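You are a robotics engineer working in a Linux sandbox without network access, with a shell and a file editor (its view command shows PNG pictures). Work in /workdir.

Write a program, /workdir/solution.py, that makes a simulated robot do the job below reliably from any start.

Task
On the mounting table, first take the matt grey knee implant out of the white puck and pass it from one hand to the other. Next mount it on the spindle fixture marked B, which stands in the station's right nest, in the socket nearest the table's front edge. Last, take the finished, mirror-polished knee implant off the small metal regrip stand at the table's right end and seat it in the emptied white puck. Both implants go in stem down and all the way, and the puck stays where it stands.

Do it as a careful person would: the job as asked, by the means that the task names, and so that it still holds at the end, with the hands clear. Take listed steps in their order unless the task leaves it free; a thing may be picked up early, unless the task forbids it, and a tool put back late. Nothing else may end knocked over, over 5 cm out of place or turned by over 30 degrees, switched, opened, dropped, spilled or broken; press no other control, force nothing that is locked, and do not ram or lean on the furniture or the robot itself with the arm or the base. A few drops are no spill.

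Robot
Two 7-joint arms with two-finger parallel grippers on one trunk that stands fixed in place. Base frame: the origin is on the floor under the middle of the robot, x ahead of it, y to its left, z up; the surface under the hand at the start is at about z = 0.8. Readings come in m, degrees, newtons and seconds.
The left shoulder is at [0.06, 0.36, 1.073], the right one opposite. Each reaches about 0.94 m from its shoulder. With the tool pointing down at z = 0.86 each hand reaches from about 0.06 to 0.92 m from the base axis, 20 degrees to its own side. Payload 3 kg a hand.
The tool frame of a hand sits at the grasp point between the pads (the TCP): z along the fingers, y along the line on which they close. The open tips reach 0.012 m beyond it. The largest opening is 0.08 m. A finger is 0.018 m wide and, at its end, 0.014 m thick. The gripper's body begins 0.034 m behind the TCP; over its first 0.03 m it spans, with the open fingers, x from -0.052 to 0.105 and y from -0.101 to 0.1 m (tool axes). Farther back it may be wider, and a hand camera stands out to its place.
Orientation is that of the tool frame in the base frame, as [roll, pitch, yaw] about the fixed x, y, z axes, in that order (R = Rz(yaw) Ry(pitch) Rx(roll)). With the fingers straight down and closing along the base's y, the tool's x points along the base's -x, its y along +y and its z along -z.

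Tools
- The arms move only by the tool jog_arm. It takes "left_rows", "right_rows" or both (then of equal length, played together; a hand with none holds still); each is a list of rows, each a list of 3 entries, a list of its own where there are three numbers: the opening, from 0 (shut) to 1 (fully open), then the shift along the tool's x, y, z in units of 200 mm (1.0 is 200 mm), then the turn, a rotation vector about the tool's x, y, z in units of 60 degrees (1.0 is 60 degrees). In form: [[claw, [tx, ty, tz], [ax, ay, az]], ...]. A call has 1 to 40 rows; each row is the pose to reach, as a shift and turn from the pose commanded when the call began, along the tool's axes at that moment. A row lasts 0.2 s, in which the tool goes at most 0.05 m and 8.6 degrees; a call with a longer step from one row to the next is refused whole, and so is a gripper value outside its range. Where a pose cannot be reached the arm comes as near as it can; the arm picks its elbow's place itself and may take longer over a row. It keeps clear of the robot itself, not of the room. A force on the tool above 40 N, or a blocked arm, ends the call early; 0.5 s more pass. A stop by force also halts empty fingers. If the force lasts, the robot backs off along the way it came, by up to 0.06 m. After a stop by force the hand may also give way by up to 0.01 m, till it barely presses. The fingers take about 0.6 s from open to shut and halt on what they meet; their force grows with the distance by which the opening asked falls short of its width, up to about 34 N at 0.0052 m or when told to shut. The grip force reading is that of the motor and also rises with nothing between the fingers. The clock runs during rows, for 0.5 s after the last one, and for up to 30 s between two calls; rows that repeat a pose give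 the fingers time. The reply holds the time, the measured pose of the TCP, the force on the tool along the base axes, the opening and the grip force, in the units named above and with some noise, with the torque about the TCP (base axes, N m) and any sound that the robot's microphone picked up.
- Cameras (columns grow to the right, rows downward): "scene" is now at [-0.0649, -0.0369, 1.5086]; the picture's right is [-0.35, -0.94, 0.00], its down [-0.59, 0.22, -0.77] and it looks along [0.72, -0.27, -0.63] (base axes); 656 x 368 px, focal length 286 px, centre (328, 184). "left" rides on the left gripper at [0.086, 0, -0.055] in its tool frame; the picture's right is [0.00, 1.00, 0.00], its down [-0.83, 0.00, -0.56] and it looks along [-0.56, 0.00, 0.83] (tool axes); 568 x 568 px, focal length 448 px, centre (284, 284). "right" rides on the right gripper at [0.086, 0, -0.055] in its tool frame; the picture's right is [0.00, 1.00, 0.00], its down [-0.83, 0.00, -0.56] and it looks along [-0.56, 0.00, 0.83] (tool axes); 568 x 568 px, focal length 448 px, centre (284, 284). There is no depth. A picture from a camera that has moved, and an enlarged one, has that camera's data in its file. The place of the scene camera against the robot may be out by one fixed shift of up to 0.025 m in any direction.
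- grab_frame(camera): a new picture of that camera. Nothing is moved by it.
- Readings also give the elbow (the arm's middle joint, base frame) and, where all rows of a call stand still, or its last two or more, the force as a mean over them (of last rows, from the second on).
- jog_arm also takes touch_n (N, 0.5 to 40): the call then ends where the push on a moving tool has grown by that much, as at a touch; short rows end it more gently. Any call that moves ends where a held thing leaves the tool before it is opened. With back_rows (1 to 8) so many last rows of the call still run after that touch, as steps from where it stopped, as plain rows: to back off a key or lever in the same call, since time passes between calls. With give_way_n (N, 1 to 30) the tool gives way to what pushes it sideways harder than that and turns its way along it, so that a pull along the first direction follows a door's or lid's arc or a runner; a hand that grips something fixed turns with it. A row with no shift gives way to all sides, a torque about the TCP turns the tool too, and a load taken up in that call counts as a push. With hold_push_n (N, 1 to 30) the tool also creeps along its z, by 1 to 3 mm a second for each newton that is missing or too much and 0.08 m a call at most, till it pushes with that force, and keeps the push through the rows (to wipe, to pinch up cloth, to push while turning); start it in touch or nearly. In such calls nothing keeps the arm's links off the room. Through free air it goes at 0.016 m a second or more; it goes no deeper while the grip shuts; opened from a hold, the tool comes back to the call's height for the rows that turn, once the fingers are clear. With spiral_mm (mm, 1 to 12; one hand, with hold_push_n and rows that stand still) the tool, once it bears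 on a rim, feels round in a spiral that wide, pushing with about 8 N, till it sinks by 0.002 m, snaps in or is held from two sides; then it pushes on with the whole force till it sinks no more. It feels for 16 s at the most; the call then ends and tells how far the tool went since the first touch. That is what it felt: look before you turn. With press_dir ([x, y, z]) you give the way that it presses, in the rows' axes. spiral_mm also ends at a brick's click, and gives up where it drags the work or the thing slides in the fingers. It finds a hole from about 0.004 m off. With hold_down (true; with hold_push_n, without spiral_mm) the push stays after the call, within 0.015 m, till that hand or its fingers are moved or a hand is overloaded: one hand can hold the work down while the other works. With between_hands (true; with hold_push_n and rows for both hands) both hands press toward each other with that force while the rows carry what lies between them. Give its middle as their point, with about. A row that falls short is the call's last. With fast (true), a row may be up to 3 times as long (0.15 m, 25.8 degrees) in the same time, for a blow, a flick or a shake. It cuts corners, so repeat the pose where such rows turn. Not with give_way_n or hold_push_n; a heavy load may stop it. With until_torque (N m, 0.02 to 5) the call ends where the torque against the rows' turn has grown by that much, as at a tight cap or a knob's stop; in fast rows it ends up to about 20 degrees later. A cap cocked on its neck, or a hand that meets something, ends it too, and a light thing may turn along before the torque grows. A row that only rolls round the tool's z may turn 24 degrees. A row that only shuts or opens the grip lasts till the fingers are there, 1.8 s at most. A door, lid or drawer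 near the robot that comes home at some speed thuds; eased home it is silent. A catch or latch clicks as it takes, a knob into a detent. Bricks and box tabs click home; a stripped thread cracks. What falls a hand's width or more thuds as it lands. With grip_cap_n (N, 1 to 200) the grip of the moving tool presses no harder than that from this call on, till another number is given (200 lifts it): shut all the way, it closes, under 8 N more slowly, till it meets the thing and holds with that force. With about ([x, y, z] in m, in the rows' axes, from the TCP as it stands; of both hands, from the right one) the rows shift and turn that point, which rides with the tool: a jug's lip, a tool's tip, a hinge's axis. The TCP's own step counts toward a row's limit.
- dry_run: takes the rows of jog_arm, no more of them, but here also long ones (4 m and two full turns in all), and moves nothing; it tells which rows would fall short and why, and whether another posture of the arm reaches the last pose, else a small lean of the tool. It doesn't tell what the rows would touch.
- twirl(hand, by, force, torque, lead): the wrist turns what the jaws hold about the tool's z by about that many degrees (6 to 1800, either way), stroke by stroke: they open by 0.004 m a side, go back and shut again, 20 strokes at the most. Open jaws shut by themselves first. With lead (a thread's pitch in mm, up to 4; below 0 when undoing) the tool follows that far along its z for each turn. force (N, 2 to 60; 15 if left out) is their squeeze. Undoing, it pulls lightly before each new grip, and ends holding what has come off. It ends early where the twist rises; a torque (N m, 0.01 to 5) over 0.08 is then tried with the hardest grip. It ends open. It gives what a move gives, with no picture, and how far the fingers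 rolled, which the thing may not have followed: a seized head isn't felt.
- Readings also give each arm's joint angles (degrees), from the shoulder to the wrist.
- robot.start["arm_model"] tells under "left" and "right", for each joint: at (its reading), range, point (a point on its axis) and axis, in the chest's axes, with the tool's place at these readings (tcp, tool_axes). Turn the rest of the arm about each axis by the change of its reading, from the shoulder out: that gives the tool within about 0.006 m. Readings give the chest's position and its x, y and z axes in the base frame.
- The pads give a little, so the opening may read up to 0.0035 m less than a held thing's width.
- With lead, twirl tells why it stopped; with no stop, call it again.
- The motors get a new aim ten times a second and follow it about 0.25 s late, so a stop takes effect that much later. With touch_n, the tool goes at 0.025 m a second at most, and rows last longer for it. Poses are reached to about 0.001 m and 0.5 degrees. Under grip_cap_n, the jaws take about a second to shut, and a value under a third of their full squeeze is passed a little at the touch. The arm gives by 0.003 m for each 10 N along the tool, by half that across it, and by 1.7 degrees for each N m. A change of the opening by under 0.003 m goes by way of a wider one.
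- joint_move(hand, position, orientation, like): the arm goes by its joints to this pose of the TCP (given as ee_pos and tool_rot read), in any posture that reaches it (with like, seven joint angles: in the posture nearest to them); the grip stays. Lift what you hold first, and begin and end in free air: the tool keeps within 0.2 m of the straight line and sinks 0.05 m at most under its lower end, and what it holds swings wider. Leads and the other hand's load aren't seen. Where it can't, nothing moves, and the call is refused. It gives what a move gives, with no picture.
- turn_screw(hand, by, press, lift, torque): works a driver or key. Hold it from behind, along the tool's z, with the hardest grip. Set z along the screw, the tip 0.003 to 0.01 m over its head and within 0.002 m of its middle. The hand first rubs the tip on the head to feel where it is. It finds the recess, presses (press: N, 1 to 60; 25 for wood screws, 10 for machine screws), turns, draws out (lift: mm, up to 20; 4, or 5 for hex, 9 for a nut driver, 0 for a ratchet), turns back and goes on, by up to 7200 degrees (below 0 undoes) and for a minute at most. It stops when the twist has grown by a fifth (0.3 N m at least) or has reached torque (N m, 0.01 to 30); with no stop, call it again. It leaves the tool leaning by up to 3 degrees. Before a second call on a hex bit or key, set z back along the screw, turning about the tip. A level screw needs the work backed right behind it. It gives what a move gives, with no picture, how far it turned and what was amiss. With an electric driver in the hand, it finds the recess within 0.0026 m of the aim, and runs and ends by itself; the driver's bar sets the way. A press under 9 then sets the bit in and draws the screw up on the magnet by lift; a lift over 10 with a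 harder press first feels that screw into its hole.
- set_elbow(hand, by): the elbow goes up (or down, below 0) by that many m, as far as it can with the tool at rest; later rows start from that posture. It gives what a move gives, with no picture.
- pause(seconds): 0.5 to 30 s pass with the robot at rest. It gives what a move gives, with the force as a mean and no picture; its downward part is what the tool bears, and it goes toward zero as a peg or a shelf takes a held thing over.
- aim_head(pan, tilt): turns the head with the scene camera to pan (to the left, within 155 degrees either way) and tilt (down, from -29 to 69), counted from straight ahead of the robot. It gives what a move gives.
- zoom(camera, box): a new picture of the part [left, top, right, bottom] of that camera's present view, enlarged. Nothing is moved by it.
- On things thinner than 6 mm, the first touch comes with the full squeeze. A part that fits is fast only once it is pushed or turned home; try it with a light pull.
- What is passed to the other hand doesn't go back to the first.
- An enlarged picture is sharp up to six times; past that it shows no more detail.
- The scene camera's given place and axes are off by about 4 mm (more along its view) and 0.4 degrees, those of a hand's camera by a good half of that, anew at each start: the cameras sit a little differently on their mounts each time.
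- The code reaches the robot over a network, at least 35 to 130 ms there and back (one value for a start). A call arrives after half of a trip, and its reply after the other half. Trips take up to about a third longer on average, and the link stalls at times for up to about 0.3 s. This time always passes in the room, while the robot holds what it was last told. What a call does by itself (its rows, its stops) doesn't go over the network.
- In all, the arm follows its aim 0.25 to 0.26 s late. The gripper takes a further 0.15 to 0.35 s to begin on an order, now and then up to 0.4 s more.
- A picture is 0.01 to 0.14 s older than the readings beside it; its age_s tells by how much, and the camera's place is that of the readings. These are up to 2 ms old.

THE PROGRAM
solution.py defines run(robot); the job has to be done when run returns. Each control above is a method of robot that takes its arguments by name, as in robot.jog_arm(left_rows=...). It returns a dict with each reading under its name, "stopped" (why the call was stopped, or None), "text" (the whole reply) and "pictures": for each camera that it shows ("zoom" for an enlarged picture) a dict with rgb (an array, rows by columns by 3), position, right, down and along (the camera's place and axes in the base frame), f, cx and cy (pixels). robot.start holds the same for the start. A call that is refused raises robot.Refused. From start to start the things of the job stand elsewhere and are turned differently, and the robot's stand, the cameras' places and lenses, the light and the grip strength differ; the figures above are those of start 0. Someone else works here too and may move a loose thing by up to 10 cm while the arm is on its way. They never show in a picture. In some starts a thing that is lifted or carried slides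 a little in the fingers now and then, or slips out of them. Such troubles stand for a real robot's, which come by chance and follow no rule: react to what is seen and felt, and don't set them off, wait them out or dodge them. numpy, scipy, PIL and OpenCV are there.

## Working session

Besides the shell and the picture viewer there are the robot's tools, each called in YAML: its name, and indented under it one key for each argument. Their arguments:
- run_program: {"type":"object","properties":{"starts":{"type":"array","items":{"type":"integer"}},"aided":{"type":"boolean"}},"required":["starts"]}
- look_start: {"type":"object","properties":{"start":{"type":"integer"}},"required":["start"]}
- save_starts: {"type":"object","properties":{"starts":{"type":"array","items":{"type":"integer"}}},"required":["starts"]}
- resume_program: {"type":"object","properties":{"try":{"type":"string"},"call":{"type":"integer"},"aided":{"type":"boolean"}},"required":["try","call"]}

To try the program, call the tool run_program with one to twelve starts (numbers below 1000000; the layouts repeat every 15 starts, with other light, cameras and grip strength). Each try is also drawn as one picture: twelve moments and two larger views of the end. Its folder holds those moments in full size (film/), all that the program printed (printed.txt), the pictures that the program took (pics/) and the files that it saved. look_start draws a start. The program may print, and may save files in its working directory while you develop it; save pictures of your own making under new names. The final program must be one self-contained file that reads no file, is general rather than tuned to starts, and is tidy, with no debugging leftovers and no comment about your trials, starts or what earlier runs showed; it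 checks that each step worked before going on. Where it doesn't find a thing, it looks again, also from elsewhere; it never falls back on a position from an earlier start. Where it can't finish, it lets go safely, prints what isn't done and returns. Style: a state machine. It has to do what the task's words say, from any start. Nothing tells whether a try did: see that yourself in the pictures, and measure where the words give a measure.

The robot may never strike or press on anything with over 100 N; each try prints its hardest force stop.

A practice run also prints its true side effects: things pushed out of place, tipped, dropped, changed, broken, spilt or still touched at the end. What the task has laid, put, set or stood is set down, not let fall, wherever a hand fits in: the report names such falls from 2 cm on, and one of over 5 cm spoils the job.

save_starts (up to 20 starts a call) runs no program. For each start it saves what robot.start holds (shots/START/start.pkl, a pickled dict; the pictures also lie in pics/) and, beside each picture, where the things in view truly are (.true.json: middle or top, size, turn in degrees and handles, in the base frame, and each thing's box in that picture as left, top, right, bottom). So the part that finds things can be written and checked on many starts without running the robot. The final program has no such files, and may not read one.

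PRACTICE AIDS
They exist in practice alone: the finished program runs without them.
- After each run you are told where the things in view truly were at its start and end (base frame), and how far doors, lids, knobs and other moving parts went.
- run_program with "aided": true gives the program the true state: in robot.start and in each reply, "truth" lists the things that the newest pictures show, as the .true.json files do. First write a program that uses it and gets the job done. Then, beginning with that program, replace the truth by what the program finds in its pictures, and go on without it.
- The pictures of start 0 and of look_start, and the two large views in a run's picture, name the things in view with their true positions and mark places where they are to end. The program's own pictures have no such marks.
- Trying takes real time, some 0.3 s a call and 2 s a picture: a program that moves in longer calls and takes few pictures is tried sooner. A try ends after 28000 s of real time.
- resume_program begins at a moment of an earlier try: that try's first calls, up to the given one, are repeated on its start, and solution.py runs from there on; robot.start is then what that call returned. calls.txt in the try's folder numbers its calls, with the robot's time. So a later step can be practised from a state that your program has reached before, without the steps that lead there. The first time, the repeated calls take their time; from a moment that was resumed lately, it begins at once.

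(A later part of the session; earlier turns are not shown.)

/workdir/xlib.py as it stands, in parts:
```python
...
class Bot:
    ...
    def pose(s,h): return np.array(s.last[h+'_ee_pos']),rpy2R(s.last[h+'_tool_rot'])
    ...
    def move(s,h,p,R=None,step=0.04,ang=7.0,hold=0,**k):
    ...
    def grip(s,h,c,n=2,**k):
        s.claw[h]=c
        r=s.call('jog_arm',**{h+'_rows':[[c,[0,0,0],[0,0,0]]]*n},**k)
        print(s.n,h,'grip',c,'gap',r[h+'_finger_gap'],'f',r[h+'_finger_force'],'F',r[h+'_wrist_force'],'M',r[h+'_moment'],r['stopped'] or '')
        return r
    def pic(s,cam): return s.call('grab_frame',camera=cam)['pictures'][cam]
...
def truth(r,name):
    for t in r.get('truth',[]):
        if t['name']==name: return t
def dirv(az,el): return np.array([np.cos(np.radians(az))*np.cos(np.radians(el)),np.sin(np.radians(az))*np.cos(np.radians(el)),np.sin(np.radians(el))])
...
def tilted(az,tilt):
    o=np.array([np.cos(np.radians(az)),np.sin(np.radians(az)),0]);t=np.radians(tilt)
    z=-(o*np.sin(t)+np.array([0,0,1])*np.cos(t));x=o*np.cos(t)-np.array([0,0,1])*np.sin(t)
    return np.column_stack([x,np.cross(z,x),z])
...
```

View /workdir/tmp/a.png

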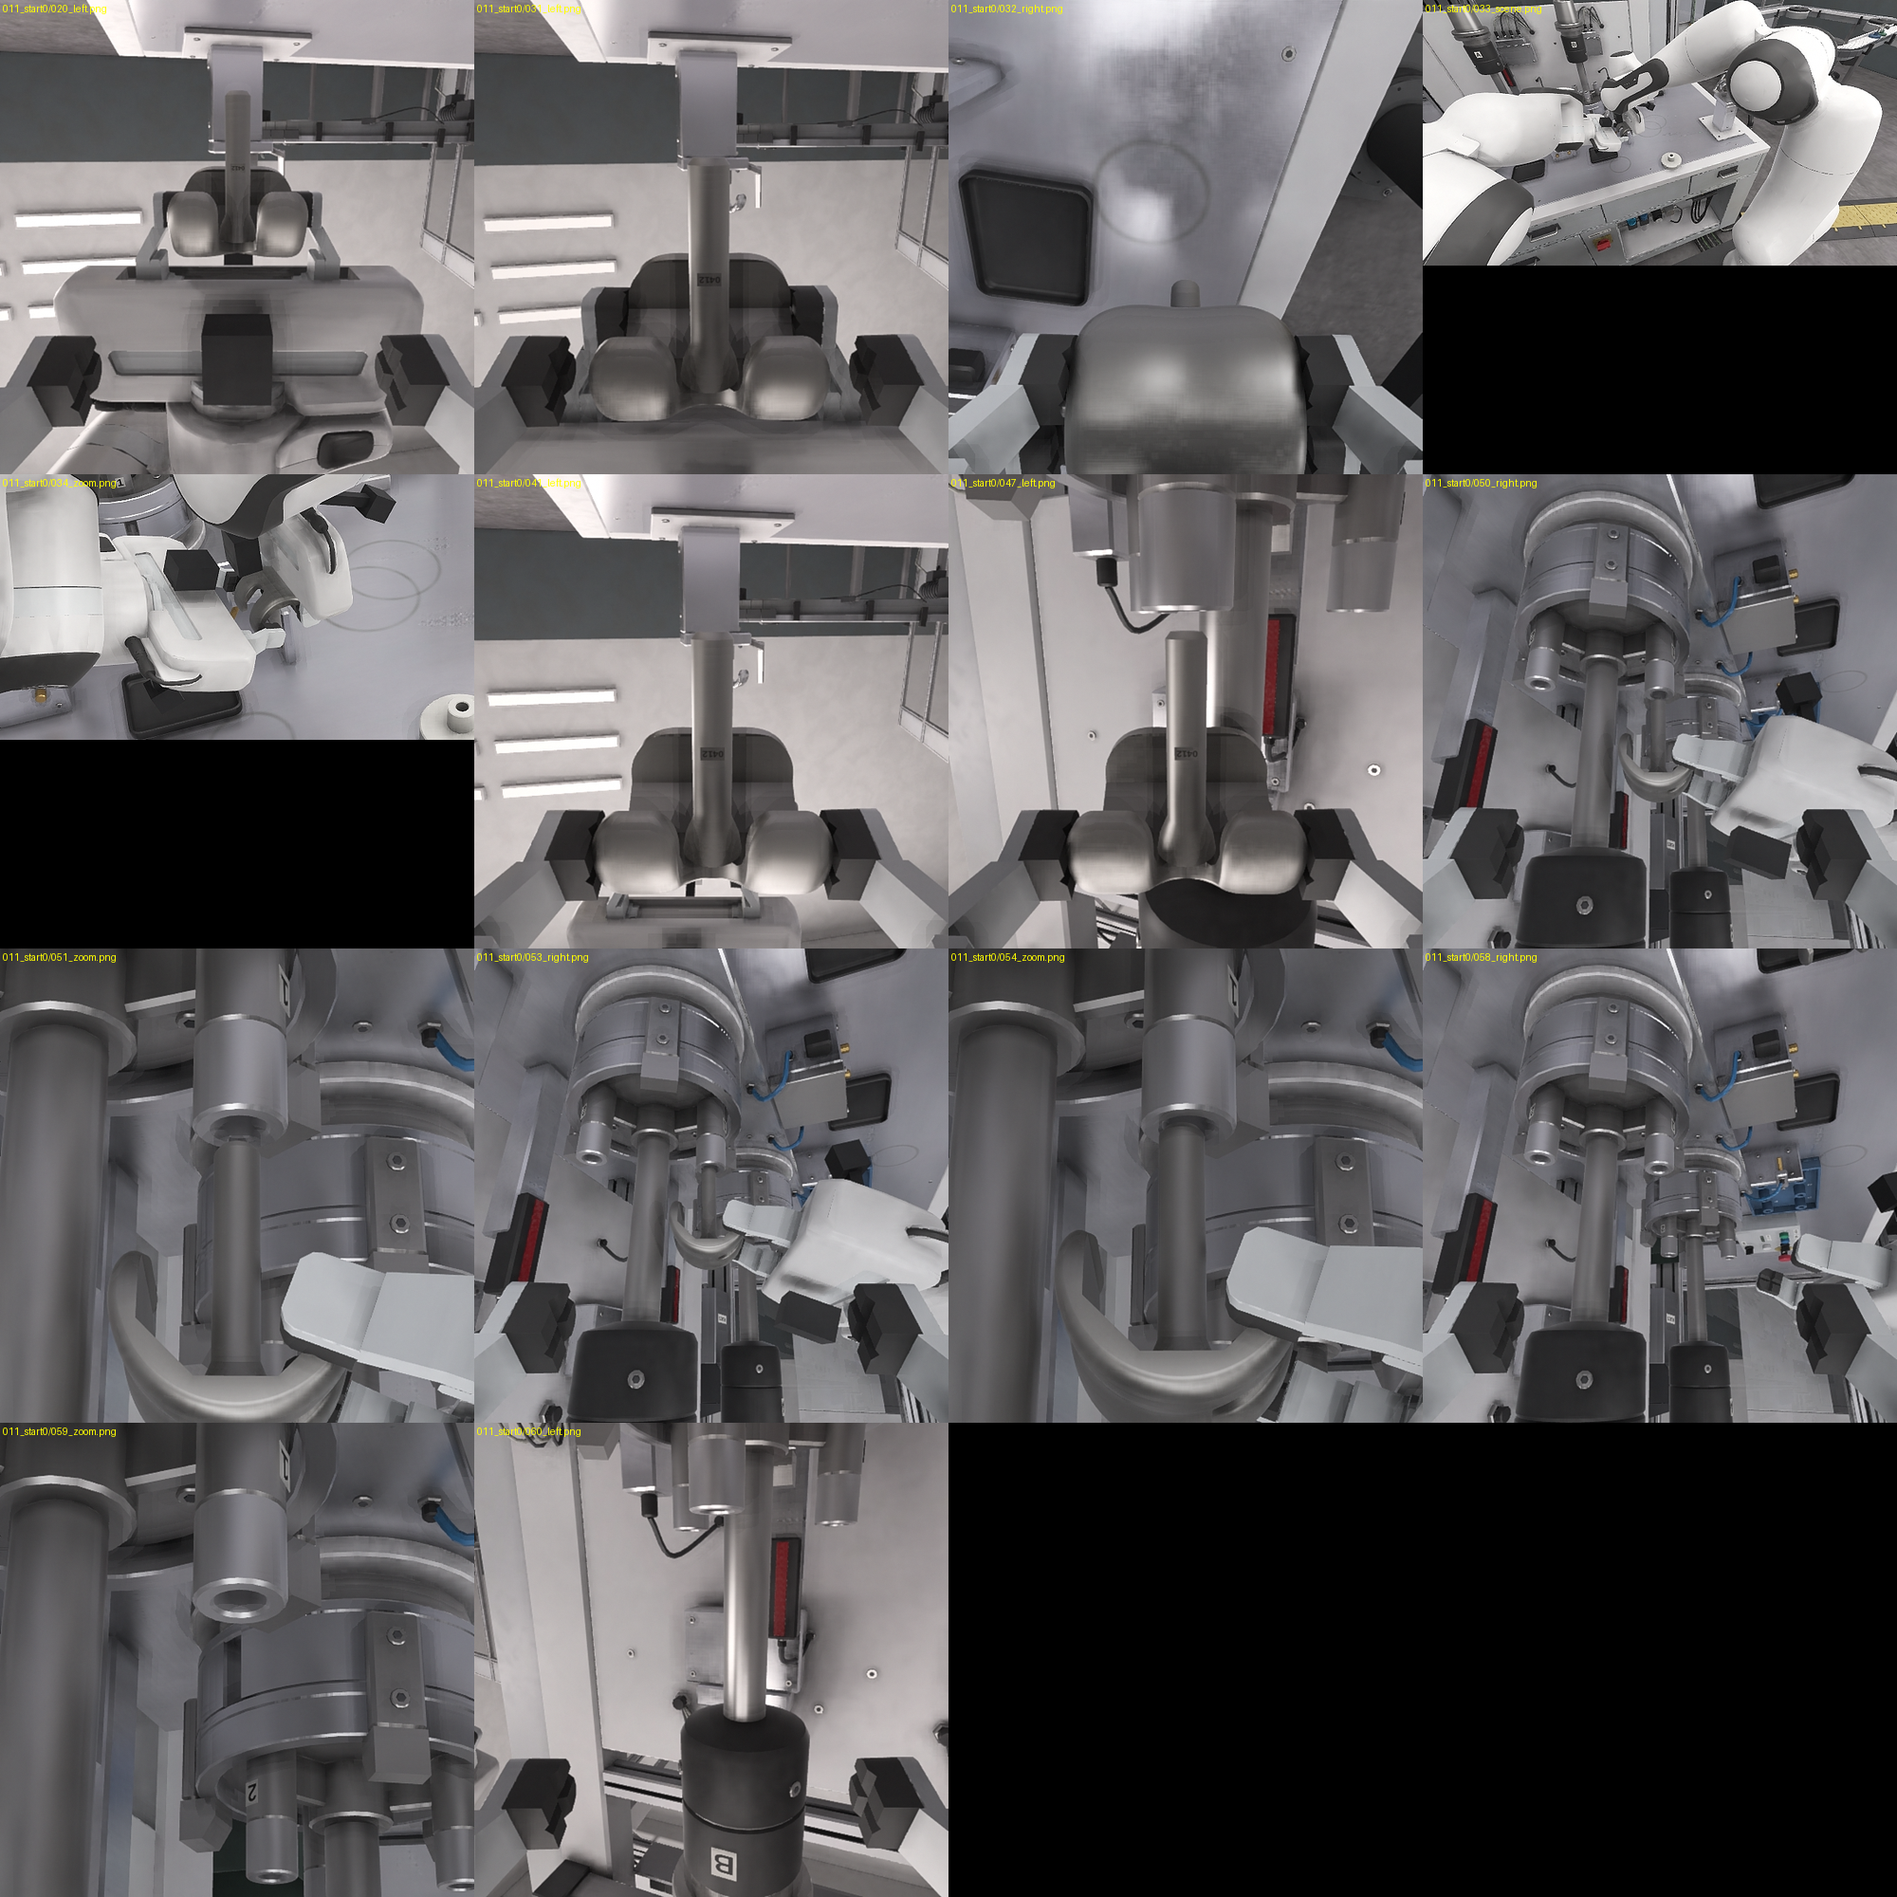

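```bash
cd /workdir; cat > x2.py <<'EOF'
MATT,POL='matt knee implant','polished knee implant'
class TB(Bot):
    held=None;seen=None
    def call(s,name,**k):
        r=Bot.call(s,name,**k)
        if s.seen is None: s.seen={}
        for t in r.get('truth',[]):
            key=t['name']
            if key in (MATT,POL,'carrier puck','white puck socket','fixture B socket 1'):
                c=np.array(t.get('centre',t.get('top')))
                old=s.seen.get(key)
                if old is not None and not (s.held and s.held[1]==key) and np.linalg.norm(c-np.array(old.get('centre',old.get('top'))))>0.004: print('   ## MOVED',s.n,name,r.get('clock'),old,'->',t)
                s.seen[key]=t
        if s.held:
            h,nm=s.held;t=truth(r,nm)
            if t:
                p,R=s.pose(h);rel=R.T@(np.array(t['centre'])-p)*1000
                if s.rel is not None and np.linalg.norm(rel-s.rel)>1.5: print('   ## SLID',s.n,name,r.get('clock'),h,np.round(s.rel,1),'->',np.round(rel,1),'tilt',t['tilt'],'gap',s.last[h+'_finger_gap'],t['centre'])
                s.rel=rel
        if 'heard' in r: print('   ## heard',r['heard'])
        return r
    def hold(s,h,nm): s.held=(h,nm) if h else None;s.rel=None
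class Abort(Exception): pass
def chk(b,h):
    if b.last[h+'_finger_gap']<0.05:
        b.call('pause',seconds=2);print('LOST',b.seen);b.pic('scene');raise Abort()
def foot(t): return np.array(t['centre'])-[0,0,0.039]
def insert(b,h,nm,sock):
    for i in range(3):
        b.call('pause',seconds=0.5);chk(b,h)
        S=np.array(b.seen[sock]['top']);e=S+[0,0,0.031]-foot(b.seen[nm])
        if np.linalg.norm(e)<0.0011:break
        c,C=b.cmd[h];b.move(h,c+e,C,step=0.01,hold=1)
    c,C=b.cmd[h];z0=b.pose(h)[0][2]
    r=b.move(h,c-[0,0,0.036],C,step=0.003,touch_n=4);chk(b,h)
    d=z0-b.pose(h)[0][2];print('sunk',d,b.seen[nm])
    if d<0.02:
        c,C=b.cmd[h]
        r=b.call('jog_arm',**{h+'_rows':[[0,[0,0,0],[0,0,0]]]*3},hold_push_n=8,spiral_mm=4,press_dir=(C.T@[0,0,-1.]).tolist());b.cmd[h]=b.pose(h)
        print('SPIRAL',r['stopped'],r['text'].split('\n')[-1],z0-b.pose(h)[0][2],b.seen[nm],r[h+'_wrist_force'])
        c,C=b.cmd[h];r=b.move(h,c-[0,0,0.03],C,step=0.003,touch_n=4)
        d=z0-b.pose(h)[0][2];print('sunk',d,b.seen[nm])
        if d<0.02: raise Abort()
    b.hold(None,None);b.grip(h,1.0,1)
    c,C=b.cmd[h];b.move(h,c-0.08*C[:,2],C,step=0.02)
def pick(b,nm,off,zz):
    for i in range(3):
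        t=b.seen[nm];az=t['yaw']-90;M=foot(t)
        if off==0:
            if abs((az-180+180)%360-180)>100: az+=180
        D=tilted(az,0);o=dirv(az,0)
        b.move('right',M+off*o+[0,0,0.13],D,hold=2);b.pic('right')
        if np.linalg.norm(foot(b.seen[nm])-M)<0.003:break
    b.move('right',M+off*o+[0,0,zz],D,step=0.02,hold=2)
    b.grip('right',0.0,1);b.hold('right',nm)
    b.move('right',M+off*o+[0,0,zz+0.05],D,step=0.006);chk(b,'right')
    return M
def job(b):
    b.pic('scene')
    b.move('left',[0.42,0.2,1.2])
    M=pick(b,MATT,0.021,0.060)
    S=np.array(b.seen['fixture B socket 1']['top'])
    H=np.array([S[0]-0.25,S[1]-0.11,0.92]);az=100;o=dirv(az,0)
    b.move('right',H-0.021*o+[0,0,0.06],tilted(az+180,0),hold=2);chk(b,'right')
    R=tilted(az,70);G=H+0.022*o+[0,0,0.056]
    b.move('left',G-0.08*R[:,2],R,hold=1);chk(b,'right')
    G=foot(b.seen[MATT])+0.022*o+[0,0,0.056]
    b.move('left',G,R,step=0.02,hold=2);chk(b,'right')
    b.grip('left',0.0,1);b.hold('left',MATT);b.grip('right',1.0,1)
    c,C=b.cmd['right'];b.move('right',c+[0,0,0.06]-0.02*o,C,step=0.02);b.move('right',c+[0,-0.15,0.15],C);chk(b,'left')
    az=160;o=dirv(az,0);R=tilted(az,70)
    b.move('left',S+0.022*o+[0,0,0.056+0.04]+0.12*o,R);chk(b,'left')
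    b.move('left',S+0.022*o+[0,0,0.056+0.036],R,step=0.02);chk(b,'left')
    insert(b,'left',MATT,'fixture B socket 1')
    b.move('left',[0.45,0.2,1.2],tilted(150,20))
    b.move('right',[b.seen[POL]['centre'][0]-0.1,-0.5,1.2],tilted(200,0))
    pick(b,POL,0.0,0.064)
    P=np.array(b.seen['white puck socket']['top'])
    b.move('right',[P[0],P[1]-0.05,1.13],tilted(200,0));chk(b,'right')
    P=np.array(b.seen['white puck socket']['top'])
    b.move('right',P+[0,0,0.064+0.045],tilted(200,0));chk(b,'right')
    insert(b,'right',POL,'white puck socket')
    print('DONE')
def run(robot):
    b=TB(robot)
    try: job(b)
    except Abort: print('ABORT')
EOF
cat xlib.py x2.py > solution.py
```

```text
(no output)
```

run_program:
  starts: [0,1,2,3,4,5,6,7,8,9,10,11]
  aided: true

```text
start 0: the program ran to its end; ended at 19 s after 11 calls; force stops 0; side effects: none; picture: runs/012_start0/film.png
truly, at the start (base frame, m): matt knee implant middle [0.53, -0.3, 0.859], turned -90.0 degrees; fixture B socket 1 top [0.845, -0.01, 1.03], turned -110.0 degrees; polished knee implant middle [0.695, -0.65, 1.029], turned -30.0 degrees; white puck socket top [0.53, -0.3, 0.82], turned -90.0 degrees; spindle fixture middle [0.9, -0.01, 1.19], turned -90.0 degrees
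truly, at the end (base frame, m): matt knee implant middle [0.51, 0.272, 0.839], turned 58.0 degrees; fixture B socket 1 top [0.845, -0.01, 1.03], turned -110.0 degrees; white puck socket top [0.53, -0.3, 0.82], turned -90.0 degrees; catch tray middle [0.695, -0.02, 0.807], turned -90.0 degrees; carrier puck middle [0.53, -0.3, 0.823], turned -90.0 degrees; right turning nest middle [0.9, -0.01, 0.959], turned to -0.0 degrees (shut 0.0, open 360.0); spindle fixture middle [0.9, -0.01, 1.19], turned -90.0 degrees
truly, parts that move: right table drawer slides from 0 (shut) to 380 (open) mm: 0 at the start, 0 to 0 on the way, 0 at the end; right turning nest turns from 0 (shut) to 360 (open) degrees: -0 at the start, -0 to -0 on the way, -0 at the end
2 left move [0.42 0.2  1.2 ] err [-3.2 -1.   1.1] ang 0 F [0.2, -1.0, -0.2] q [30.2, -30.6, -4.7, 129.6, -2.3, 80.8, 26.5] 
3 right move [ 0.509 -0.3    0.95 ] err [ 1.5 -0.8  0.6] ang 0.0 F [0.6, 0.0, -0.2] q [0.8, -5.2, 6.8, 144.6, 1.0, 40.7, 6.8] 
5 right move [ 0.509 -0.3    0.88 ] err [ 0.7 -0.6  0.2] ang 0.0 F [-1.3, -0.1, 0.4] q [0.7, 4.3, 6.7, 146.5, -1.0, 29.3, 8.3] 
6 right grip 0.0 gap 0.0599 f 33.8 F [-0.4, -0.4, -0.5] M [-0.01, 0.01, -0.02] 
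7 right move [ 0.509 -0.3    0.93 ] err [-0.6 -0.8 -0.1] ang 0.1 F [-0.1, -1.0, -2.9] q [0.8, -2.9, 6.8, 145.7, 0.6, 37.3, 7.1] 
   ## SLID 8 jog_arm 15.4 right [-20.6  -0.2  20.9] -> [-23.6   1.3 118.4] tilt 37 gap 0.0605 [0.594, -0.116, 0.863]
   ## heard thud
8 right move [ 0.5986 -0.1407  0.98  ] err [0.4 1.2 1.3] ang 0.3 F [0.0, 0.6, 0.3] q [6.6, 11.9, 16.2, 117.6, -4.1, 50.8, -74.8] 
   ## SLID 9 jog_arm 16.6 right [-23.6   1.3 118.4] -> [-411.1    8.1  141.5] tilt 173 gap 0.0 [0.521, 0.264, 0.839]
9 left move [ 0.5781 -0.0243  1.0034] err [-145.6  204.2  179.1] ang 93.2 F [0.6, 0.7, -0.6] q [33.4, -30.6, -6.8, 133.7, -1.8, 70.5, 21.4] stopped in row 3 (right hand): the held thing left the tool; the commanded pose is now the measured one
   ## SLID 10 pause 19.2 right [-411.1    8.1  141.5] -> [-424.8   22.8  142.7] tilt 160 gap 0.0 [0.504, 0.275, 0.838]
LOST {'matt knee implant': {'name': 'matt knee implant', 'centre': [0.504, 0.275, 0.838], 'size': [0.06, 0.057, 0.078], 'yaw': 58.0, 'tilt': 160, 'foot_top_z': [0.792, 0.885]}, 'fixture B socket 1': {'name': 'fixture B socket 1', 'top': [0.845, -0.01, 1.03], 'size': [0.014, 0.014], 'yaw': -110.0}, 'polished knee implant': {'name': 'polished knee implant', 'centre': [0.695, -0.65, 1.029], 'size': [0.06, 0.057, 0.078], 'yaw': -30.0, 'tilt': 0, 'foot_top_z': [0.99, 1.068]}, 'white puck socket': {'name': 'white puck socket', 'top': [0.53, -0.3, 0.82], 'size': [0.014, 0.014], 'yaw': -90.0}, 'carrier puck': {'name': 'carrier puck', 'centre': [0.53, -0.3, 0.823], 'size': [0.092, 0.092, 0.046], 'yaw': -90.0, 'tilt': 0, 'foot_top_z': [0.8, 0.846]}}
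   ## SLID 11 grab_frame None right [-424.8   22.8  142.7] -> [-417.4   14.9  141.7] tilt 176 gap 0.0 [0.513, 0.269, 0.839]
ABORT

start 1: the program ran to its end; ended at 19 s after 10 calls; force stops 0; side effects: none; picture: runs/012_start1/film.png
truly, at the start (base frame, m): matt knee implant middle [0.465, -0.3, 0.859], turned -90.0 degrees; fixture B socket 1 top [0.795, -0.01, 1.03], turned -110.0 degrees; polished knee implant middle [0.645, -0.65, 1.029], turned -30.0 degrees; white puck socket top [0.465, -0.3, 0.82], turned -90.0 degrees
truly, at the end (base frame, m): matt knee implant middle [0.619, 0.074, 0.838], turned 149.0 degrees; fixture B socket 1 top [0.795, -0.01, 1.03], turned -110.0 degrees; polished knee implant middle [0.645, -0.65, 1.029], turned -30.0 degrees; white puck socket top [0.465, -0.3, 0.82], turned -90.0 degrees; catch tray middle [0.633, -0.046, 0.807], turned -90.0 degrees; carrier puck middle [0.465, -0.3, 0.823], turned -90.0 degrees; right turning nest middle [0.85, -0.01, 0.959], turned to -0.0 degrees (shut 0.0, open 360.0); spindle fixture middle [0.85, -0.01, 1.19], turned -90.0 degrees; spindle fixture middle [0.85, 0.31, 1.19], turned -90.0 degrees
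truly, parts that move: right table drawer slides from 0 (shut) to 380 (open) mm: 0 at the start, 0 to 0 on the way, 0 at the end; right turning nest turns from 0 (shut) to 360 (open) degrees: -0 at the start, -0 to -0 on the way, -0 at the end
2 left move [0.42 0.2  1.2 ] err [-0.4 -0.9  0.2] ang 0 F [0.5, -0.6, 0.1] q [33.1, -30.3, -7.2, 129.3, -3.5, 80.8, 27.4] 
3 right move [ 0.444 -0.3    0.95 ] err [-0.6  0.2  1.2] ang 0.0 F [-0.6, 0.7, 0.7] q [-2.0, -16.7, 11.5, 156.4, 5.1, 40.1, 5.2] 
5 right move [ 0.444 -0.3    0.88 ] err [0.  0.2 0.1] ang 0.0 F [0.0, -0.2, -0.2] q [-2.9, -4.8, 12.3, 158.3, 2.3, 26.3, 7.3] 
6 right grip 0.0 gap 0.0599 f 33.3 F [0.0, -0.1, 1.2] M [0.02, -0.03, -0.02] 
7 right move [ 0.444 -0.3    0.93 ] err [-0.3 -0.6 -0.1] ang 0.1 F [-0.8, -0.5, -3.3] q [-2.1, -13.5, 11.5, 157.3, 4.6, 36.1, 5.5] 
   ## SLID 8 jog_arm 15.7 right [-20.3  -0.4  20.9] -> [-192.8  -96.   141.4] tilt 138 gap 0.0002 [0.612, 0.062, 0.836]
   ## heard thud
8 right move [ 0.5486 -0.1407  0.98  ] err [-1.2 -2.1 -1.6] ang 1.1 F [-0.4, -0.1, 0.7] q [9.6, 4.5, 14.5, 127.7, -1.7, 48.2, -73.7] stopped in row 17 (right hand): the held thing left the tool; the commanded pose is now the measured one
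   ## SLID 9 pause 18.4 right [-192.8  -96.   141.4] -> [-204.7 -105.8  139.2] tilt 162 gap 0.0002 [0.62, 0.075, 0.838]
LOST {'matt knee implant': {'name': 'matt knee implant', 'centre': [0.62, 0.075, 0.838], 'size': [0.06, 0.057, 0.078], 'yaw': 149.0, 'tilt': 162, 'foot_top_z': [0.792, 0.884]}, 'fixture B socket 1': {'name': 'fixture B socket 1', 'top': [0.795, -0.01, 1.03], 'size': [0.014, 0.014], 'yaw': -110.0}, 'polished knee implant': {'name': 'polished knee implant', 'centre': [0.645, -0.65, 1.029], 'size': [0.06, 0.057, 0.078], 'yaw': -30.0, 'tilt': 0, 'foot_top_z': [0.99, 1.068]}, 'white puck socket': {'name': 'white puck socket', 'top': [0.465, -0.3, 0.82], 'size': [0.014, 0.014], 'yaw': -90.0}, 'carrier puck': {'name': 'carrier puck', 'centre': [0.465, -0.3, 0.823], 'size': [0.092, 0.092, 0.046], 'yaw': -90.0, 'tilt': 0, 'foot_top_z': [0.8, 0.846]}}
ABORT

start 2: the program ran to its end; ended at 19 s after 10 calls; force stops 0; side effects: casting on the floor; picture: runs/012_start2/film.png
truly, at the start (base frame, m): matt knee implant middle [0.578, -0.3, 0.859], turned -90.0 degrees; fixture B socket 1 top [0.795, -0.01, 1.03], turned -110.0 degrees; polished knee implant middle [0.645, -0.65, 1.029], turned -30.0 degrees; white puck socket top [0.578, -0.3, 0.82], turned -90.0 degrees
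truly, at the end (base frame, m): matt knee implant middle [0.241, 0.463, 0.03], turned 64.0 degrees; fixture B socket 1 top [0.795, -0.01, 1.03], turned -110.0 degrees; polished knee implant middle [0.645, -0.65, 1.029], turned -30.0 degrees; white puck socket top [0.578, -0.3, 0.82], turned -90.0 degrees; carrier puck middle [0.578, -0.3, 0.823], turned -90.0 degrees; catch tray middle [0.743, -0.02, 0.807], turned -90.0 degrees; right turning nest middle [0.85, -0.01, 0.959], turned to -0.0 degrees (shut 0.0, open 360.0); spindle fixture middle [0.85, -0.01, 1.19], turned -90.0 degrees; spindle fixture middle [0.85, 0.31, 1.19], turned -90.0 degrees
truly, parts that move: right table drawer slides from 0 (shut) to 380 (open) mm: 0 at the start, 0 to 0 on the way, 0 at the end; right turning nest turns from 0 (shut) to 360 (open) degrees: -0 at the start, -0 to -0 on the way, -0 at the end
2 left move [0.42 0.2  1.2 ] err [0.  0.5 0.5] ang 0 F [0.2, 1.2, 0.6] q [29.6, -30.1, -4.5, 129.2, -2.1, 80.8, 25.9] 
3 right move [ 0.557 -0.3    0.95 ] err [ 0.2 -0.4 -1.2] ang 0.1 F [-0.1, -0.6, -0.1] q [5.7, 2.2, 1.1, 135.8, -0.1, 42.1, 6.8] 
5 right move [ 0.557 -0.3    0.88 ] err [0.  0.  0.1] ang 0.0 F [-0.7, -1.5, 0.3] q [5.7, 10.5, 1.1, 137.4, -0.4, 32.1, 7.2] 
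6 right grip 0.0 gap 0.0598 f 32.7 F [0.9, -0.1, -0.7] M [0.01, 0.0, -0.01] 
7 right move [ 0.557 -0.3    0.93 ] err [-0.2 -0.6  0. ] ang 0.1 F [0.9, 0.9, -2.8] q [5.6, 4.2, 1.2, 136.5, -0.1, 39.4, 6.9] 
   ## SLID 8 jog_arm 16.4 right [-21.2  -0.4  21. ] -> [-415.2  199.7  905.7] tilt 73 gap 0.0 [0.281, 0.233, 0.074]
   ## heard thud, thud
8 right move [ 0.5486 -0.1407  0.98  ] err [-0.7 -0.1  0.4] ang 0.3 F [0.3, 0.3, -0.2] q [11.7, 4.3, 12.6, 127.7, -1.3, 47.9, -75.1] stopped in row 17 (right hand): the held thing left the tool; the commanded pose is now the measured one
   ## SLID 9 pause 19.0 right [-415.2  199.7  905.7] -> [-648.7  198.4  949.7] tilt 90 gap 0.0 [0.241, 0.463, 0.03]
   ## heard thud
LOST {'matt knee implant': {'name': 'matt knee implant', 'centre': [0.241, 0.463, 0.03], 'size': [0.06, 0.057, 0.078], 'yaw': 64.0, 'tilt': 90, 'foot_top_z': [0.0, 0.06]}, 'fixture B socket 1': {'name': 'fixture B socket 1', 'top': [0.795, -0.01, 1.03], 'size': [0.014, 0.014], 'yaw': -110.0}, 'polished knee implant': {'name': 'polished knee implant', 'centre': [0.645, -0.65, 1.029], 'size': [0.06, 0.057, 0.078], 'yaw': -30.0, 'tilt': 0, 'foot_top_z': [0.99, 1.068]}, 'white puck socket': {'name': 'white puck socket', 'top': [0.578, -0.3, 0.82], 'size': [0.014, 0.014], 'yaw': -90.0}, 'carrier puck': {'name': 'carrier puck', 'centre': [0.578, -0.3, 0.823], 'size': [0.092, 0.092, 0.046], 'yaw': -90.0, 'tilt': 0, 'foot_top_z': [0.8, 0.846]}}
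ABORT

start 3: the program ran to its end; ended at 63 s after 34 calls; force stops 0; side effects: catch tray left was pushed out of place; catch tray right was pushed out of place; polished is still touched; picture: runs/012_start3/film.png
truly, at the start (base frame, m): matt knee implant middle [0.447, -0.3, 0.859], turned -90.0 degrees; fixture B socket 1 top [0.795, -0.01, 1.03], turned -110.0 degrees; polished knee implant middle [0.645, -0.65, 1.029], turned -30.0 degrees; white puck socket top [0.447, -0.3, 0.82], turned -90.0 degrees
truly, at the end (base frame, m): matt knee implant middle [0.455, 0.37, 0.841], turned 58.0 degrees; fixture B socket 1 top [0.795, -0.01, 1.03], turned -110.0 degrees; polished knee implant middle [0.644, -0.649, 1.083], turned -30.0 degrees; white puck socket top [0.447, -0.3, 0.82], turned -90.0 degrees; catch tray middle [0.466, 0.331, 0.807], turned -121.0 degrees; carrier puck middle [0.447, -0.3, 0.823], turned -90.0 degrees
truly, parts that move: right table drawer slides from 0 (shut) to 380 (open) mm: 0 at the start, 0 to 0 on the way, 0 at the end; right turning nest turns from 0 (shut) to 360 (open) degrees: -0 at the start, -0 to -0 on the way, -0 at the end; middle table drawer slides from 0 (shut) to 380 (open) mm: 0 at the start, 0 to 0 on the way, 0 at the end; left turning nest turns from 0 (shut) to 360 (open) degrees: 0 at the start, 0 to 0 on the way, 0 at the end
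0.126, 0.993], 'size': [0.06, 0.057, 0.078], 'yaw': 35.0, 'tilt': 1, 'foot_top_z': [0.953, 1.033]}
   ## MOVED 24 jog_arm 42.3 {'name': 'matt knee implant', 'centre': [0.683, -0.126, 0.993], 'size': [0.06, 0.057, 0.078], 'yaw': 35.0, 'tilt': 1, 'foot_top_z': [0.953, 1.033]} -> {'name': 'matt knee implant', 'centre': [0.494, 0.327, 0.845], 'size': [0.06, 0.057, 0.078], 'yaw': 101.0, 'tilt': 153, 'foot_top_z': [0.795, 0.896]}
   ## heard thud
24 left grip 1.0 gap 0.0801 f 0.1 F [-0.4, 0.5, -0.2] M [0.02, -0.01, -0.01] 
   ## MOVED 25 jog_arm 44.0 {'name': 'matt knee implant', 'centre': [0.494, 0.327, 0.845], 'size': [0.06, 0.057, 0.078], 'yaw': 101.0, 'tilt': 153, 'foot_top_z': [0.795, 0.896]} -> {'name': 'matt knee implant', 'centre': [0.455, 0.37, 0.841], 'size': [0.06, 0.057, 0.078], 'yaw': 58.0, 'tilt': 149, 'foot_top_z': [0.793, 0.889]}
25 left move [1.0797 0.3842 1.3424] err [-451.9 -430.7 -304.7] ang 34.9 F [0.6, -0.9, -1.1] q [150.0, -69.1, -92.6, 120.6, 35.3, -32.7, -98.0] 
26 left move [0.45 0.2  1.2 ] err [-144.1 -139.3 -229.1] ang 38.1 F [-0.7, 0.7, 0.2] q [118.0, -35.5, -55.9, 173.8, 53.3, -33.0, -64.6] 
27 right move [ 0.545 -0.5    1.2  ] err [ 0.2 -0.6 -0.1] ang 0.4 F [-0.6, -0.2, -0.1] q [-5.7, -10.6, -9.7, 111.4, -1.5, 79.0, -34.9] 
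28 right move [ 0.645 -0.65   1.12 ] err [-1.4  0.4 -0.2] ang 0.2 F [-0.1, 0.9, 0.5] q [-13.6, 17.6, -15.1, 88.4, 4.8, 74.7, -89.3] 
30 right move [ 0.645 -0.65   1.054] err [ 0.2 -0.3 -1.8] ang 0.1 F [-0.6, 0.8, 0.0] q [-13.8, 19.8, -14.6, 95.3, 5.4, 65.8, -89.8] 
31 right grip 0.0 gap 0.0425 f 29.0 F [0.9, 0.9, -0.1] M [0.0, 0.0, 0.02] 
32 right move [ 0.645 -0.65   1.104] err [0.  0.7 0.4] ang 0.2 F [-0.6, 0.7, -3.2] q [-13.9, 18.1, -14.6, 90.0, 4.7, 72.7, -89.3] 
LOST {'matt knee implant': {'name': 'matt knee implant', 'centre': [0.455, 0.37, 0.841], 'size': [0.06, 0.057, 0.078], 'yaw': 58.0, 'tilt': 149, 'foot_top_z': [0.793, 0.889]}, 'fixture B socket 1': {'name': 'fixture B socket 1', 'top': [0.795, -0.01, 1.03], 'size': [0.014, 0.014], 'yaw': -110.0}, 'polished knee implant': {'name': 'polished knee implant', 'centre': [0.644, -0.649, 1.083], 'size': [0.06, 0.057, 0.078], 'yaw': -30.0, 'tilt': 1, 'foot_top_z': [1.044, 1.123]}, 'white puck socket': {'name': 'white puck socket', 'top': [0.447, -0.3, 0.82], 'size': [0.014, 0.014], 'yaw': -90.0}, 'carrier puck': {'name': 'carrier puck', 'centre': [0.447, -0.3, 0.823], 'size': [0.092, 0.092, 0.046], 'yaw': -90.0, 'tilt': 0, 'foot_top_z': [0.8, 0.846]}}
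ABORT

start 4: the program ran to its end; ended at 72 s after 40 calls; force stops 0; side effects: none; picture: runs/012_start4/film.png
truly, at the start (base frame, m): matt knee implant middle [0.452, -0.3, 0.859], turned -90.0 degrees; fixture B socket 1 top [0.795, -0.01, 1.03], turned -110.0 degrees; polished knee implant middle [0.645, -0.65, 1.029], turned -30.0 degrees; white puck socket top [0.452, -0.3, 0.82], turned -90.0 degrees; spindle fixture middle [0.85, -0.01, 1.19], turned -90.0 degrees
truly, at the end (base frame, m): matt knee implant middle [0.497, 0.264, 0.839], turned -4.0 degrees; fixture B socket 1 top [0.795, -0.01, 1.03], turned -110.0 degrees; polished knee implant middle [0.453, -0.299, 0.859], turned -70.0 degrees; white puck socket top [0.453, -0.3, 0.82], turned -90.0 degrees; carrier puck middle [0.453, -0.3, 0.823], turned -90.0 degrees; catch tray middle [0.617, 0.005, 0.807], turned -96.0 degrees; right table drawer middle [0.571, -0.568, 0.665], slid to 0.0 (shut 0.0, open 0.38); catch tray middle [0.617, 0.3, 0.807], turned -90.0 degrees; middle table drawer middle [0.57, 0.257, 0.665], slid to 0.0 (shut 0.0, open 0.38)
truly, parts that move: right table drawer slides from 0 (shut) to 380 (open) mm: 0 at the start, 0 to 0 on the way, 0 at the end; right turning nest turns from 0 (shut) to 360 (open) degrees: -0 at the start, -0 to -0 on the way, -0 at the end; middle table drawer slides from 0 (shut) to 380 (open) mm: 0 at the start, 0 to 0 on the way, 0 at the end; left turning nest turns from 0 (shut) to 360 (open) degrees: 0 at the start, 0 to 0 on the way, 0 at the end
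.0, 'tilt': 101, 'foot_top_z': [0.8, 0.874]} -> {'name': 'matt knee implant', 'centre': [0.496, 0.256, 0.839], 'size': [0.06, 0.057, 0.078], 'yaw': -4.0, 'tilt': 177, 'foot_top_z': [0.799, 0.879]}
25 left move [1.0827 0.3892 1.3444] err [-456.2 -437.1 -307.1] ang 34.9 F [0.0, -0.7, 0.5] q [150.2, -68.8, -93.1, 121.1, 33.6, -33.0, -96.4] 
   ## MOVED 26 jog_arm 45.4 {'name': 'matt knee implant', 'centre': [0.496, 0.256, 0.839], 'size': [0.06, 0.057, 0.078], 'yaw': -4.0, 'tilt': 177, 'foot_top_z': [0.799, 0.879]} -> {'name': 'matt knee implant', 'centre': [0.497, 0.263, 0.839], 'size': [0.06, 0.057, 0.078], 'yaw': -4.0, 'tilt': 175, 'foot_top_z': [0.797, 0.88]}
26 left move [0.45 0.2  1.2 ] err [-135.6 -145.3 -232.6] ang 38.9 F [0.0, 0.7, -1.1] q [118.7, -32.9, -59.9, 173.9, 43.8, -33.0, -58.0] 
27 right move [ 0.545 -0.5    1.2  ] err [ 0.4 -0.4  0.6] ang 0.1 F [-0.3, 0.6, 0.3] q [-19.3, -10.4, 2.9, 111.2, 0.6, 79.1, -36.7] 
28 right move [ 0.645 -0.65   1.12 ] err [ 0.7 -0.2  0.3] ang 0.2 F [-0.4, -0.1, 0.5] q [-24.7, 17.4, -2.0, 88.0, 0.8, 74.5, -86.9] 
30 right move [ 0.645 -0.65   1.054] err [0.2 0.4 0. ] ang 0.2 F [-1.0, 0.5, 0.1] q [-24.7, 19.0, -2.0, 95.5, 0.9, 65.4, -86.9] 
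31 right grip 0.0 gap 0.06 f 40.2 F [0.7, 0.4, 0.3] M [0.02, -0.02, 0.05] 
32 right move [ 0.645 -0.65   1.104] err [0.6 0.1 0.6] ang 0.2 F [0.6, -0.3, -2.7] q [-24.7, 17.6, -2.0, 90.1, 0.8, 72.2, -86.9] 
33 right move [ 0.452 -0.35   1.13 ] err [ 0.7  1.1 -1. ] ang 0.3 F [0.9, -0.7, -2.7] q [-14.4, -30.7, 13.7, 139.5, 7.5, 70.4, -25.0] 
34 right move [ 0.452 -0.3    0.929] err [-0.5 -1.3  0.6] ang 0.2 F [-0.5, 0.2, -2.9] q [-11.6, -12.6, 21.3, 155.9, 7.9, 36.0, -17.1] 
36 right move [ 0.453 -0.299  0.915] err [ 0.6 -0.3  0.1] ang 0.2 F [0.4, 0.4, -3.4] q [-11.9, -9.9, 21.7, 156.0, 6.8, 33.3, -16.0] 
38 right move [ 0.453 -0.299  0.879] err [0.8 0.  5.3] ang 0.2 F [0.0, 0.1, -2.8] q [-12.6, -4.3, 22.1, 156.6, 3.7, 27.4, -13.8] stopped in row 13 (right hand): the force on the tool changed by as much as was asked; the commanded pose now lies on the row's line, as far along as the tool got
sunk 0.03080000000000005 {'name': 'polished knee implant', 'centre': [0.453, -0.299, 0.859], 'size': [0.06, 0.057, 0.078], 'yaw': -70.0, 'tilt': 0, 'foot_top_z': [0.82, 0.898]}
39 right grip 1.0 gap 0.0799 f 0.1 F [-0.3, -0.7, -0.2] M [-0.04, -0.01, 0.03] 
40 right move [ 0.4537 -0.2992  0.9643] err [-0.4  0.4 -1.7] ang 0.0 F [-0.2, -0.4, 0.3] q [-10.3, -17.2, 20.0, 154.1, 8.7, 42.3, -17.6] 
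DONE

start 5: the program ran to its end; ended at 71 s after 35 calls; force stops 0; side effects: polished is still touched; picture: runs/012_start5/film.png
truly, at the start (base frame, m): matt knee implant middle [0.505, -0.3, 0.859], turned -90.0 degrees; fixture B socket 1 top [0.845, -0.01, 1.03], turned -110.0 degrees; polished knee implant middle [0.695, -0.65, 1.029], turned -30.0 degrees; white puck socket top [0.505, -0.3, 0.82], turned -90.0 degrees
truly, at the end (base frame, m): matt knee implant middle [0.845, -0.011, 1.069], turned 69.0 degrees; fixture B socket 1 top [0.845, -0.01, 1.03], turned -110.0 degrees; polished knee implant middle [0.696, -0.65, 1.082], turned -30.0 degrees; white puck socket top [0.505, -0.3, 0.82], turned -90.0 degrees
truly, parts that move: right table drawer slides from 0 (shut) to 380 (open) mm: 0 at the start, 0 to 0 on the way, 0 at the end; right turning nest turns from 0 (shut) to 360 (open) degrees: -0 at the start, -0 to -0 on the way, 0 at the end; middle table drawer slides from 0 (shut) to 380 (open) mm: 0 at the start, 0 to 0 on the way, 0 at the end; left turning nest turns from 0 (shut) to 360 (open) degrees: 0 at the start, 0 to 0 on the way, 0 at the end
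w the measured one stopped in row 3 (left hand): it sank and bears again, or is held from two sides; the commanded pose is now the measured one 0.03299999999999992 {'name': 'matt knee implant', 'centre': [0.845, -0.01, 1.069], 'size': [0.06, 0.057, 0.078], 'yaw': 70.0, 'tilt': 3, 'foot_top_z': [1.028, 1.11]} [0.2, -0.3, -0.5]
24 left move [ 0.8242 -0.0012  1.0561] err [-0.5  0.2 29.8] ang 0.2 F [-0.3, 0.5, -1.2] q [154.1, -82.2, -91.8, 82.2, -141.1, 38.9, 67.6] stopped in row 3 (left hand): the force on the tool changed by as much as was asked; the commanded pose now lies on the row's line, as far along as the tool got
sunk 0.033199999999999896 {'name': 'matt knee implant', 'centre': [0.845, -0.01, 1.069], 'size': [0.06, 0.057, 0.078], 'yaw': 70.0, 'tilt': 2, 'foot_top_z': [1.029, 1.11]}
25 left grip 1.0 gap 0.0801 f 0.0 F [0.1, -0.1, 0.1] M [0.0, 0.01, -0.02] 
26 left move [0.7534 0.0264 1.1124] err [ 0.5 -0.7  0.1] ang 0.0 F [-0.4, -0.5, -0.4] q [141.4, -77.2, -88.5, 102.4, -140.8, 45.4, 74.0] 
27 left move [0.45 0.2  1.2 ] err [ 3.4 -0.4  1.9] ang 0.3 F [0.6, 0.9, -0.3] q [102.4, -73.5, -47.3, 134.6, -59.6, 89.3, 37.8] 
28 right move [ 0.595 -0.5    1.2  ] err [0.3 0.6 0.2] ang 0.2 F [-0.1, -0.4, -0.9] q [-7.6, -1.8, -6.8, 101.6, -0.4, 80.1, -34.1] 
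29 right move [ 0.695 -0.65   1.12 ] err [ 0.9  0.3 -1.3] ang 0.1 F [0.4, 0.1, -0.2] q [-18.4, 27.4, -8.4, 73.6, 4.0, 79.2, -86.5] 
31 right move [ 0.695 -0.65   1.054] err [-0.4  0.3 -1.3] ang 0.1 F [-0.5, -0.2, 0.8] q [-18.2, 28.0, -8.1, 82.4, 4.1, 69.9, -86.7] 
32 right grip 0.0 gap 0.0435 f 24.1 F [0.2, 0.7, 0.1] M [0.03, 0.01, 0.02] 
33 right move [ 0.695 -0.65   1.104] err [0.7 0.5 0. ] ang 0.1 F [0.2, 0.0, -2.9] q [-18.5, 27.4, -8.0, 75.7, 3.8, 77.2, -86.4] 
LOST {'matt knee implant': {'name': 'matt knee implant', 'centre': [0.845, -0.011, 1.069], 'size': [0.06, 0.057, 0.078], 'yaw': 69.0, 'tilt': 0, 'foot_top_z': [1.03, 1.108]}, 'fixture B socket 1': {'name': 'fixture B socket 1', 'top': [0.845, -0.01, 1.03], 'size': [0.014, 0.014], 'yaw': -110.0}, 'polished knee implant': {'name': 'polished knee implant', 'centre': [0.696, -0.65, 1.082], 'size': [0.06, 0.057, 0.078], 'yaw': -30.0, 'tilt': 0, 'foot_top_z': [1.043, 1.121]}, 'white puck socket': {'name': 'white puck socket', 'top': [0.505, -0.3, 0.82], 'size': [0.014, 0.014], 'yaw': -90.0}, 'carrier puck': {'name': 'carrier puck', 'centre': [0.505, -0.3, 0.823], 'size': [0.092, 0.092, 0.046], 'yaw': -90.0, 'tilt': 0, 'foot_top_z': [0.8, 0.846]}}
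ABORT

start 6: the program ran to its end; ended at 76 s after 36 calls; force stops 4, the hardest at 40 N; side effects: polished is still touched; picture: runs/012_start6/film.png
truly, at the start (base frame, m): matt knee implant middle [0.552, -0.25, 0.859], turned -90.0 degrees; fixture B socket 1 top [0.745, 0.04, 1.03], turned -110.0 degrees; polished knee implant middle [0.595, -0.6, 1.029], turned -30.0 degrees; white puck socket top [0.552, -0.25, 0.82], turned -90.0 degrees; spindle fixture middle [0.8, 0.04, 1.19], turned -90.0 degrees
truly, at the end (base frame, m): matt knee implant middle [0.893, -0.33, 0.837], turned -176.0 degrees; fixture B socket 1 top [0.746, 0.043, 1.03], turned -111.0 degrees; polished knee implant middle [0.595, -0.602, 1.083], turned -30.0 degrees; white puck socket top [0.552, -0.25, 0.82], turned -90.0 degrees; spindle fixture middle [0.8, 0.36, 1.19], turned -90.0 degrees; spindle fixture middle [0.801, 0.042, 1.19], turned -91.0 degrees
truly, parts that move: right table drawer slides from 0 (shut) to 380 (open) mm: 0 at the start, 0 to 0 on the way, 0 at the end; right turning nest turns from 0 (shut) to 360 (open) degrees: -0 at the start, -0 to 0.1 on the way, 0.1 at the end; middle table drawer slides from 0 (shut) to 380 (open) mm: 0 at the start, 0 to 0 on the way, 0 at the end; left turning nest turns from 0 (shut) to 360 (open) degrees: 0 at the start, 0 to 0 on the way, 0 at the end
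[0.746, -0.091, 1.01], 'size': [0.06, 0.057, 0.078], 'yaw': 26.0, 'tilt': 17, 'foot_top_z': [0.963, 1.058]} -> {'name': 'matt knee implant', 'centre': [0.944, -0.296, 0.873], 'size': [0.06, 0.057, 0.078], 'yaw': -27.0, 'tilt': 116, 'foot_top_z': [0.821, 0.925]}
   ## heard thud
26 left grip 1.0 gap 0.0797 f 0.1 F [0.1, -0.1, 0.1] M [0.06, -0.04, 0.01] 
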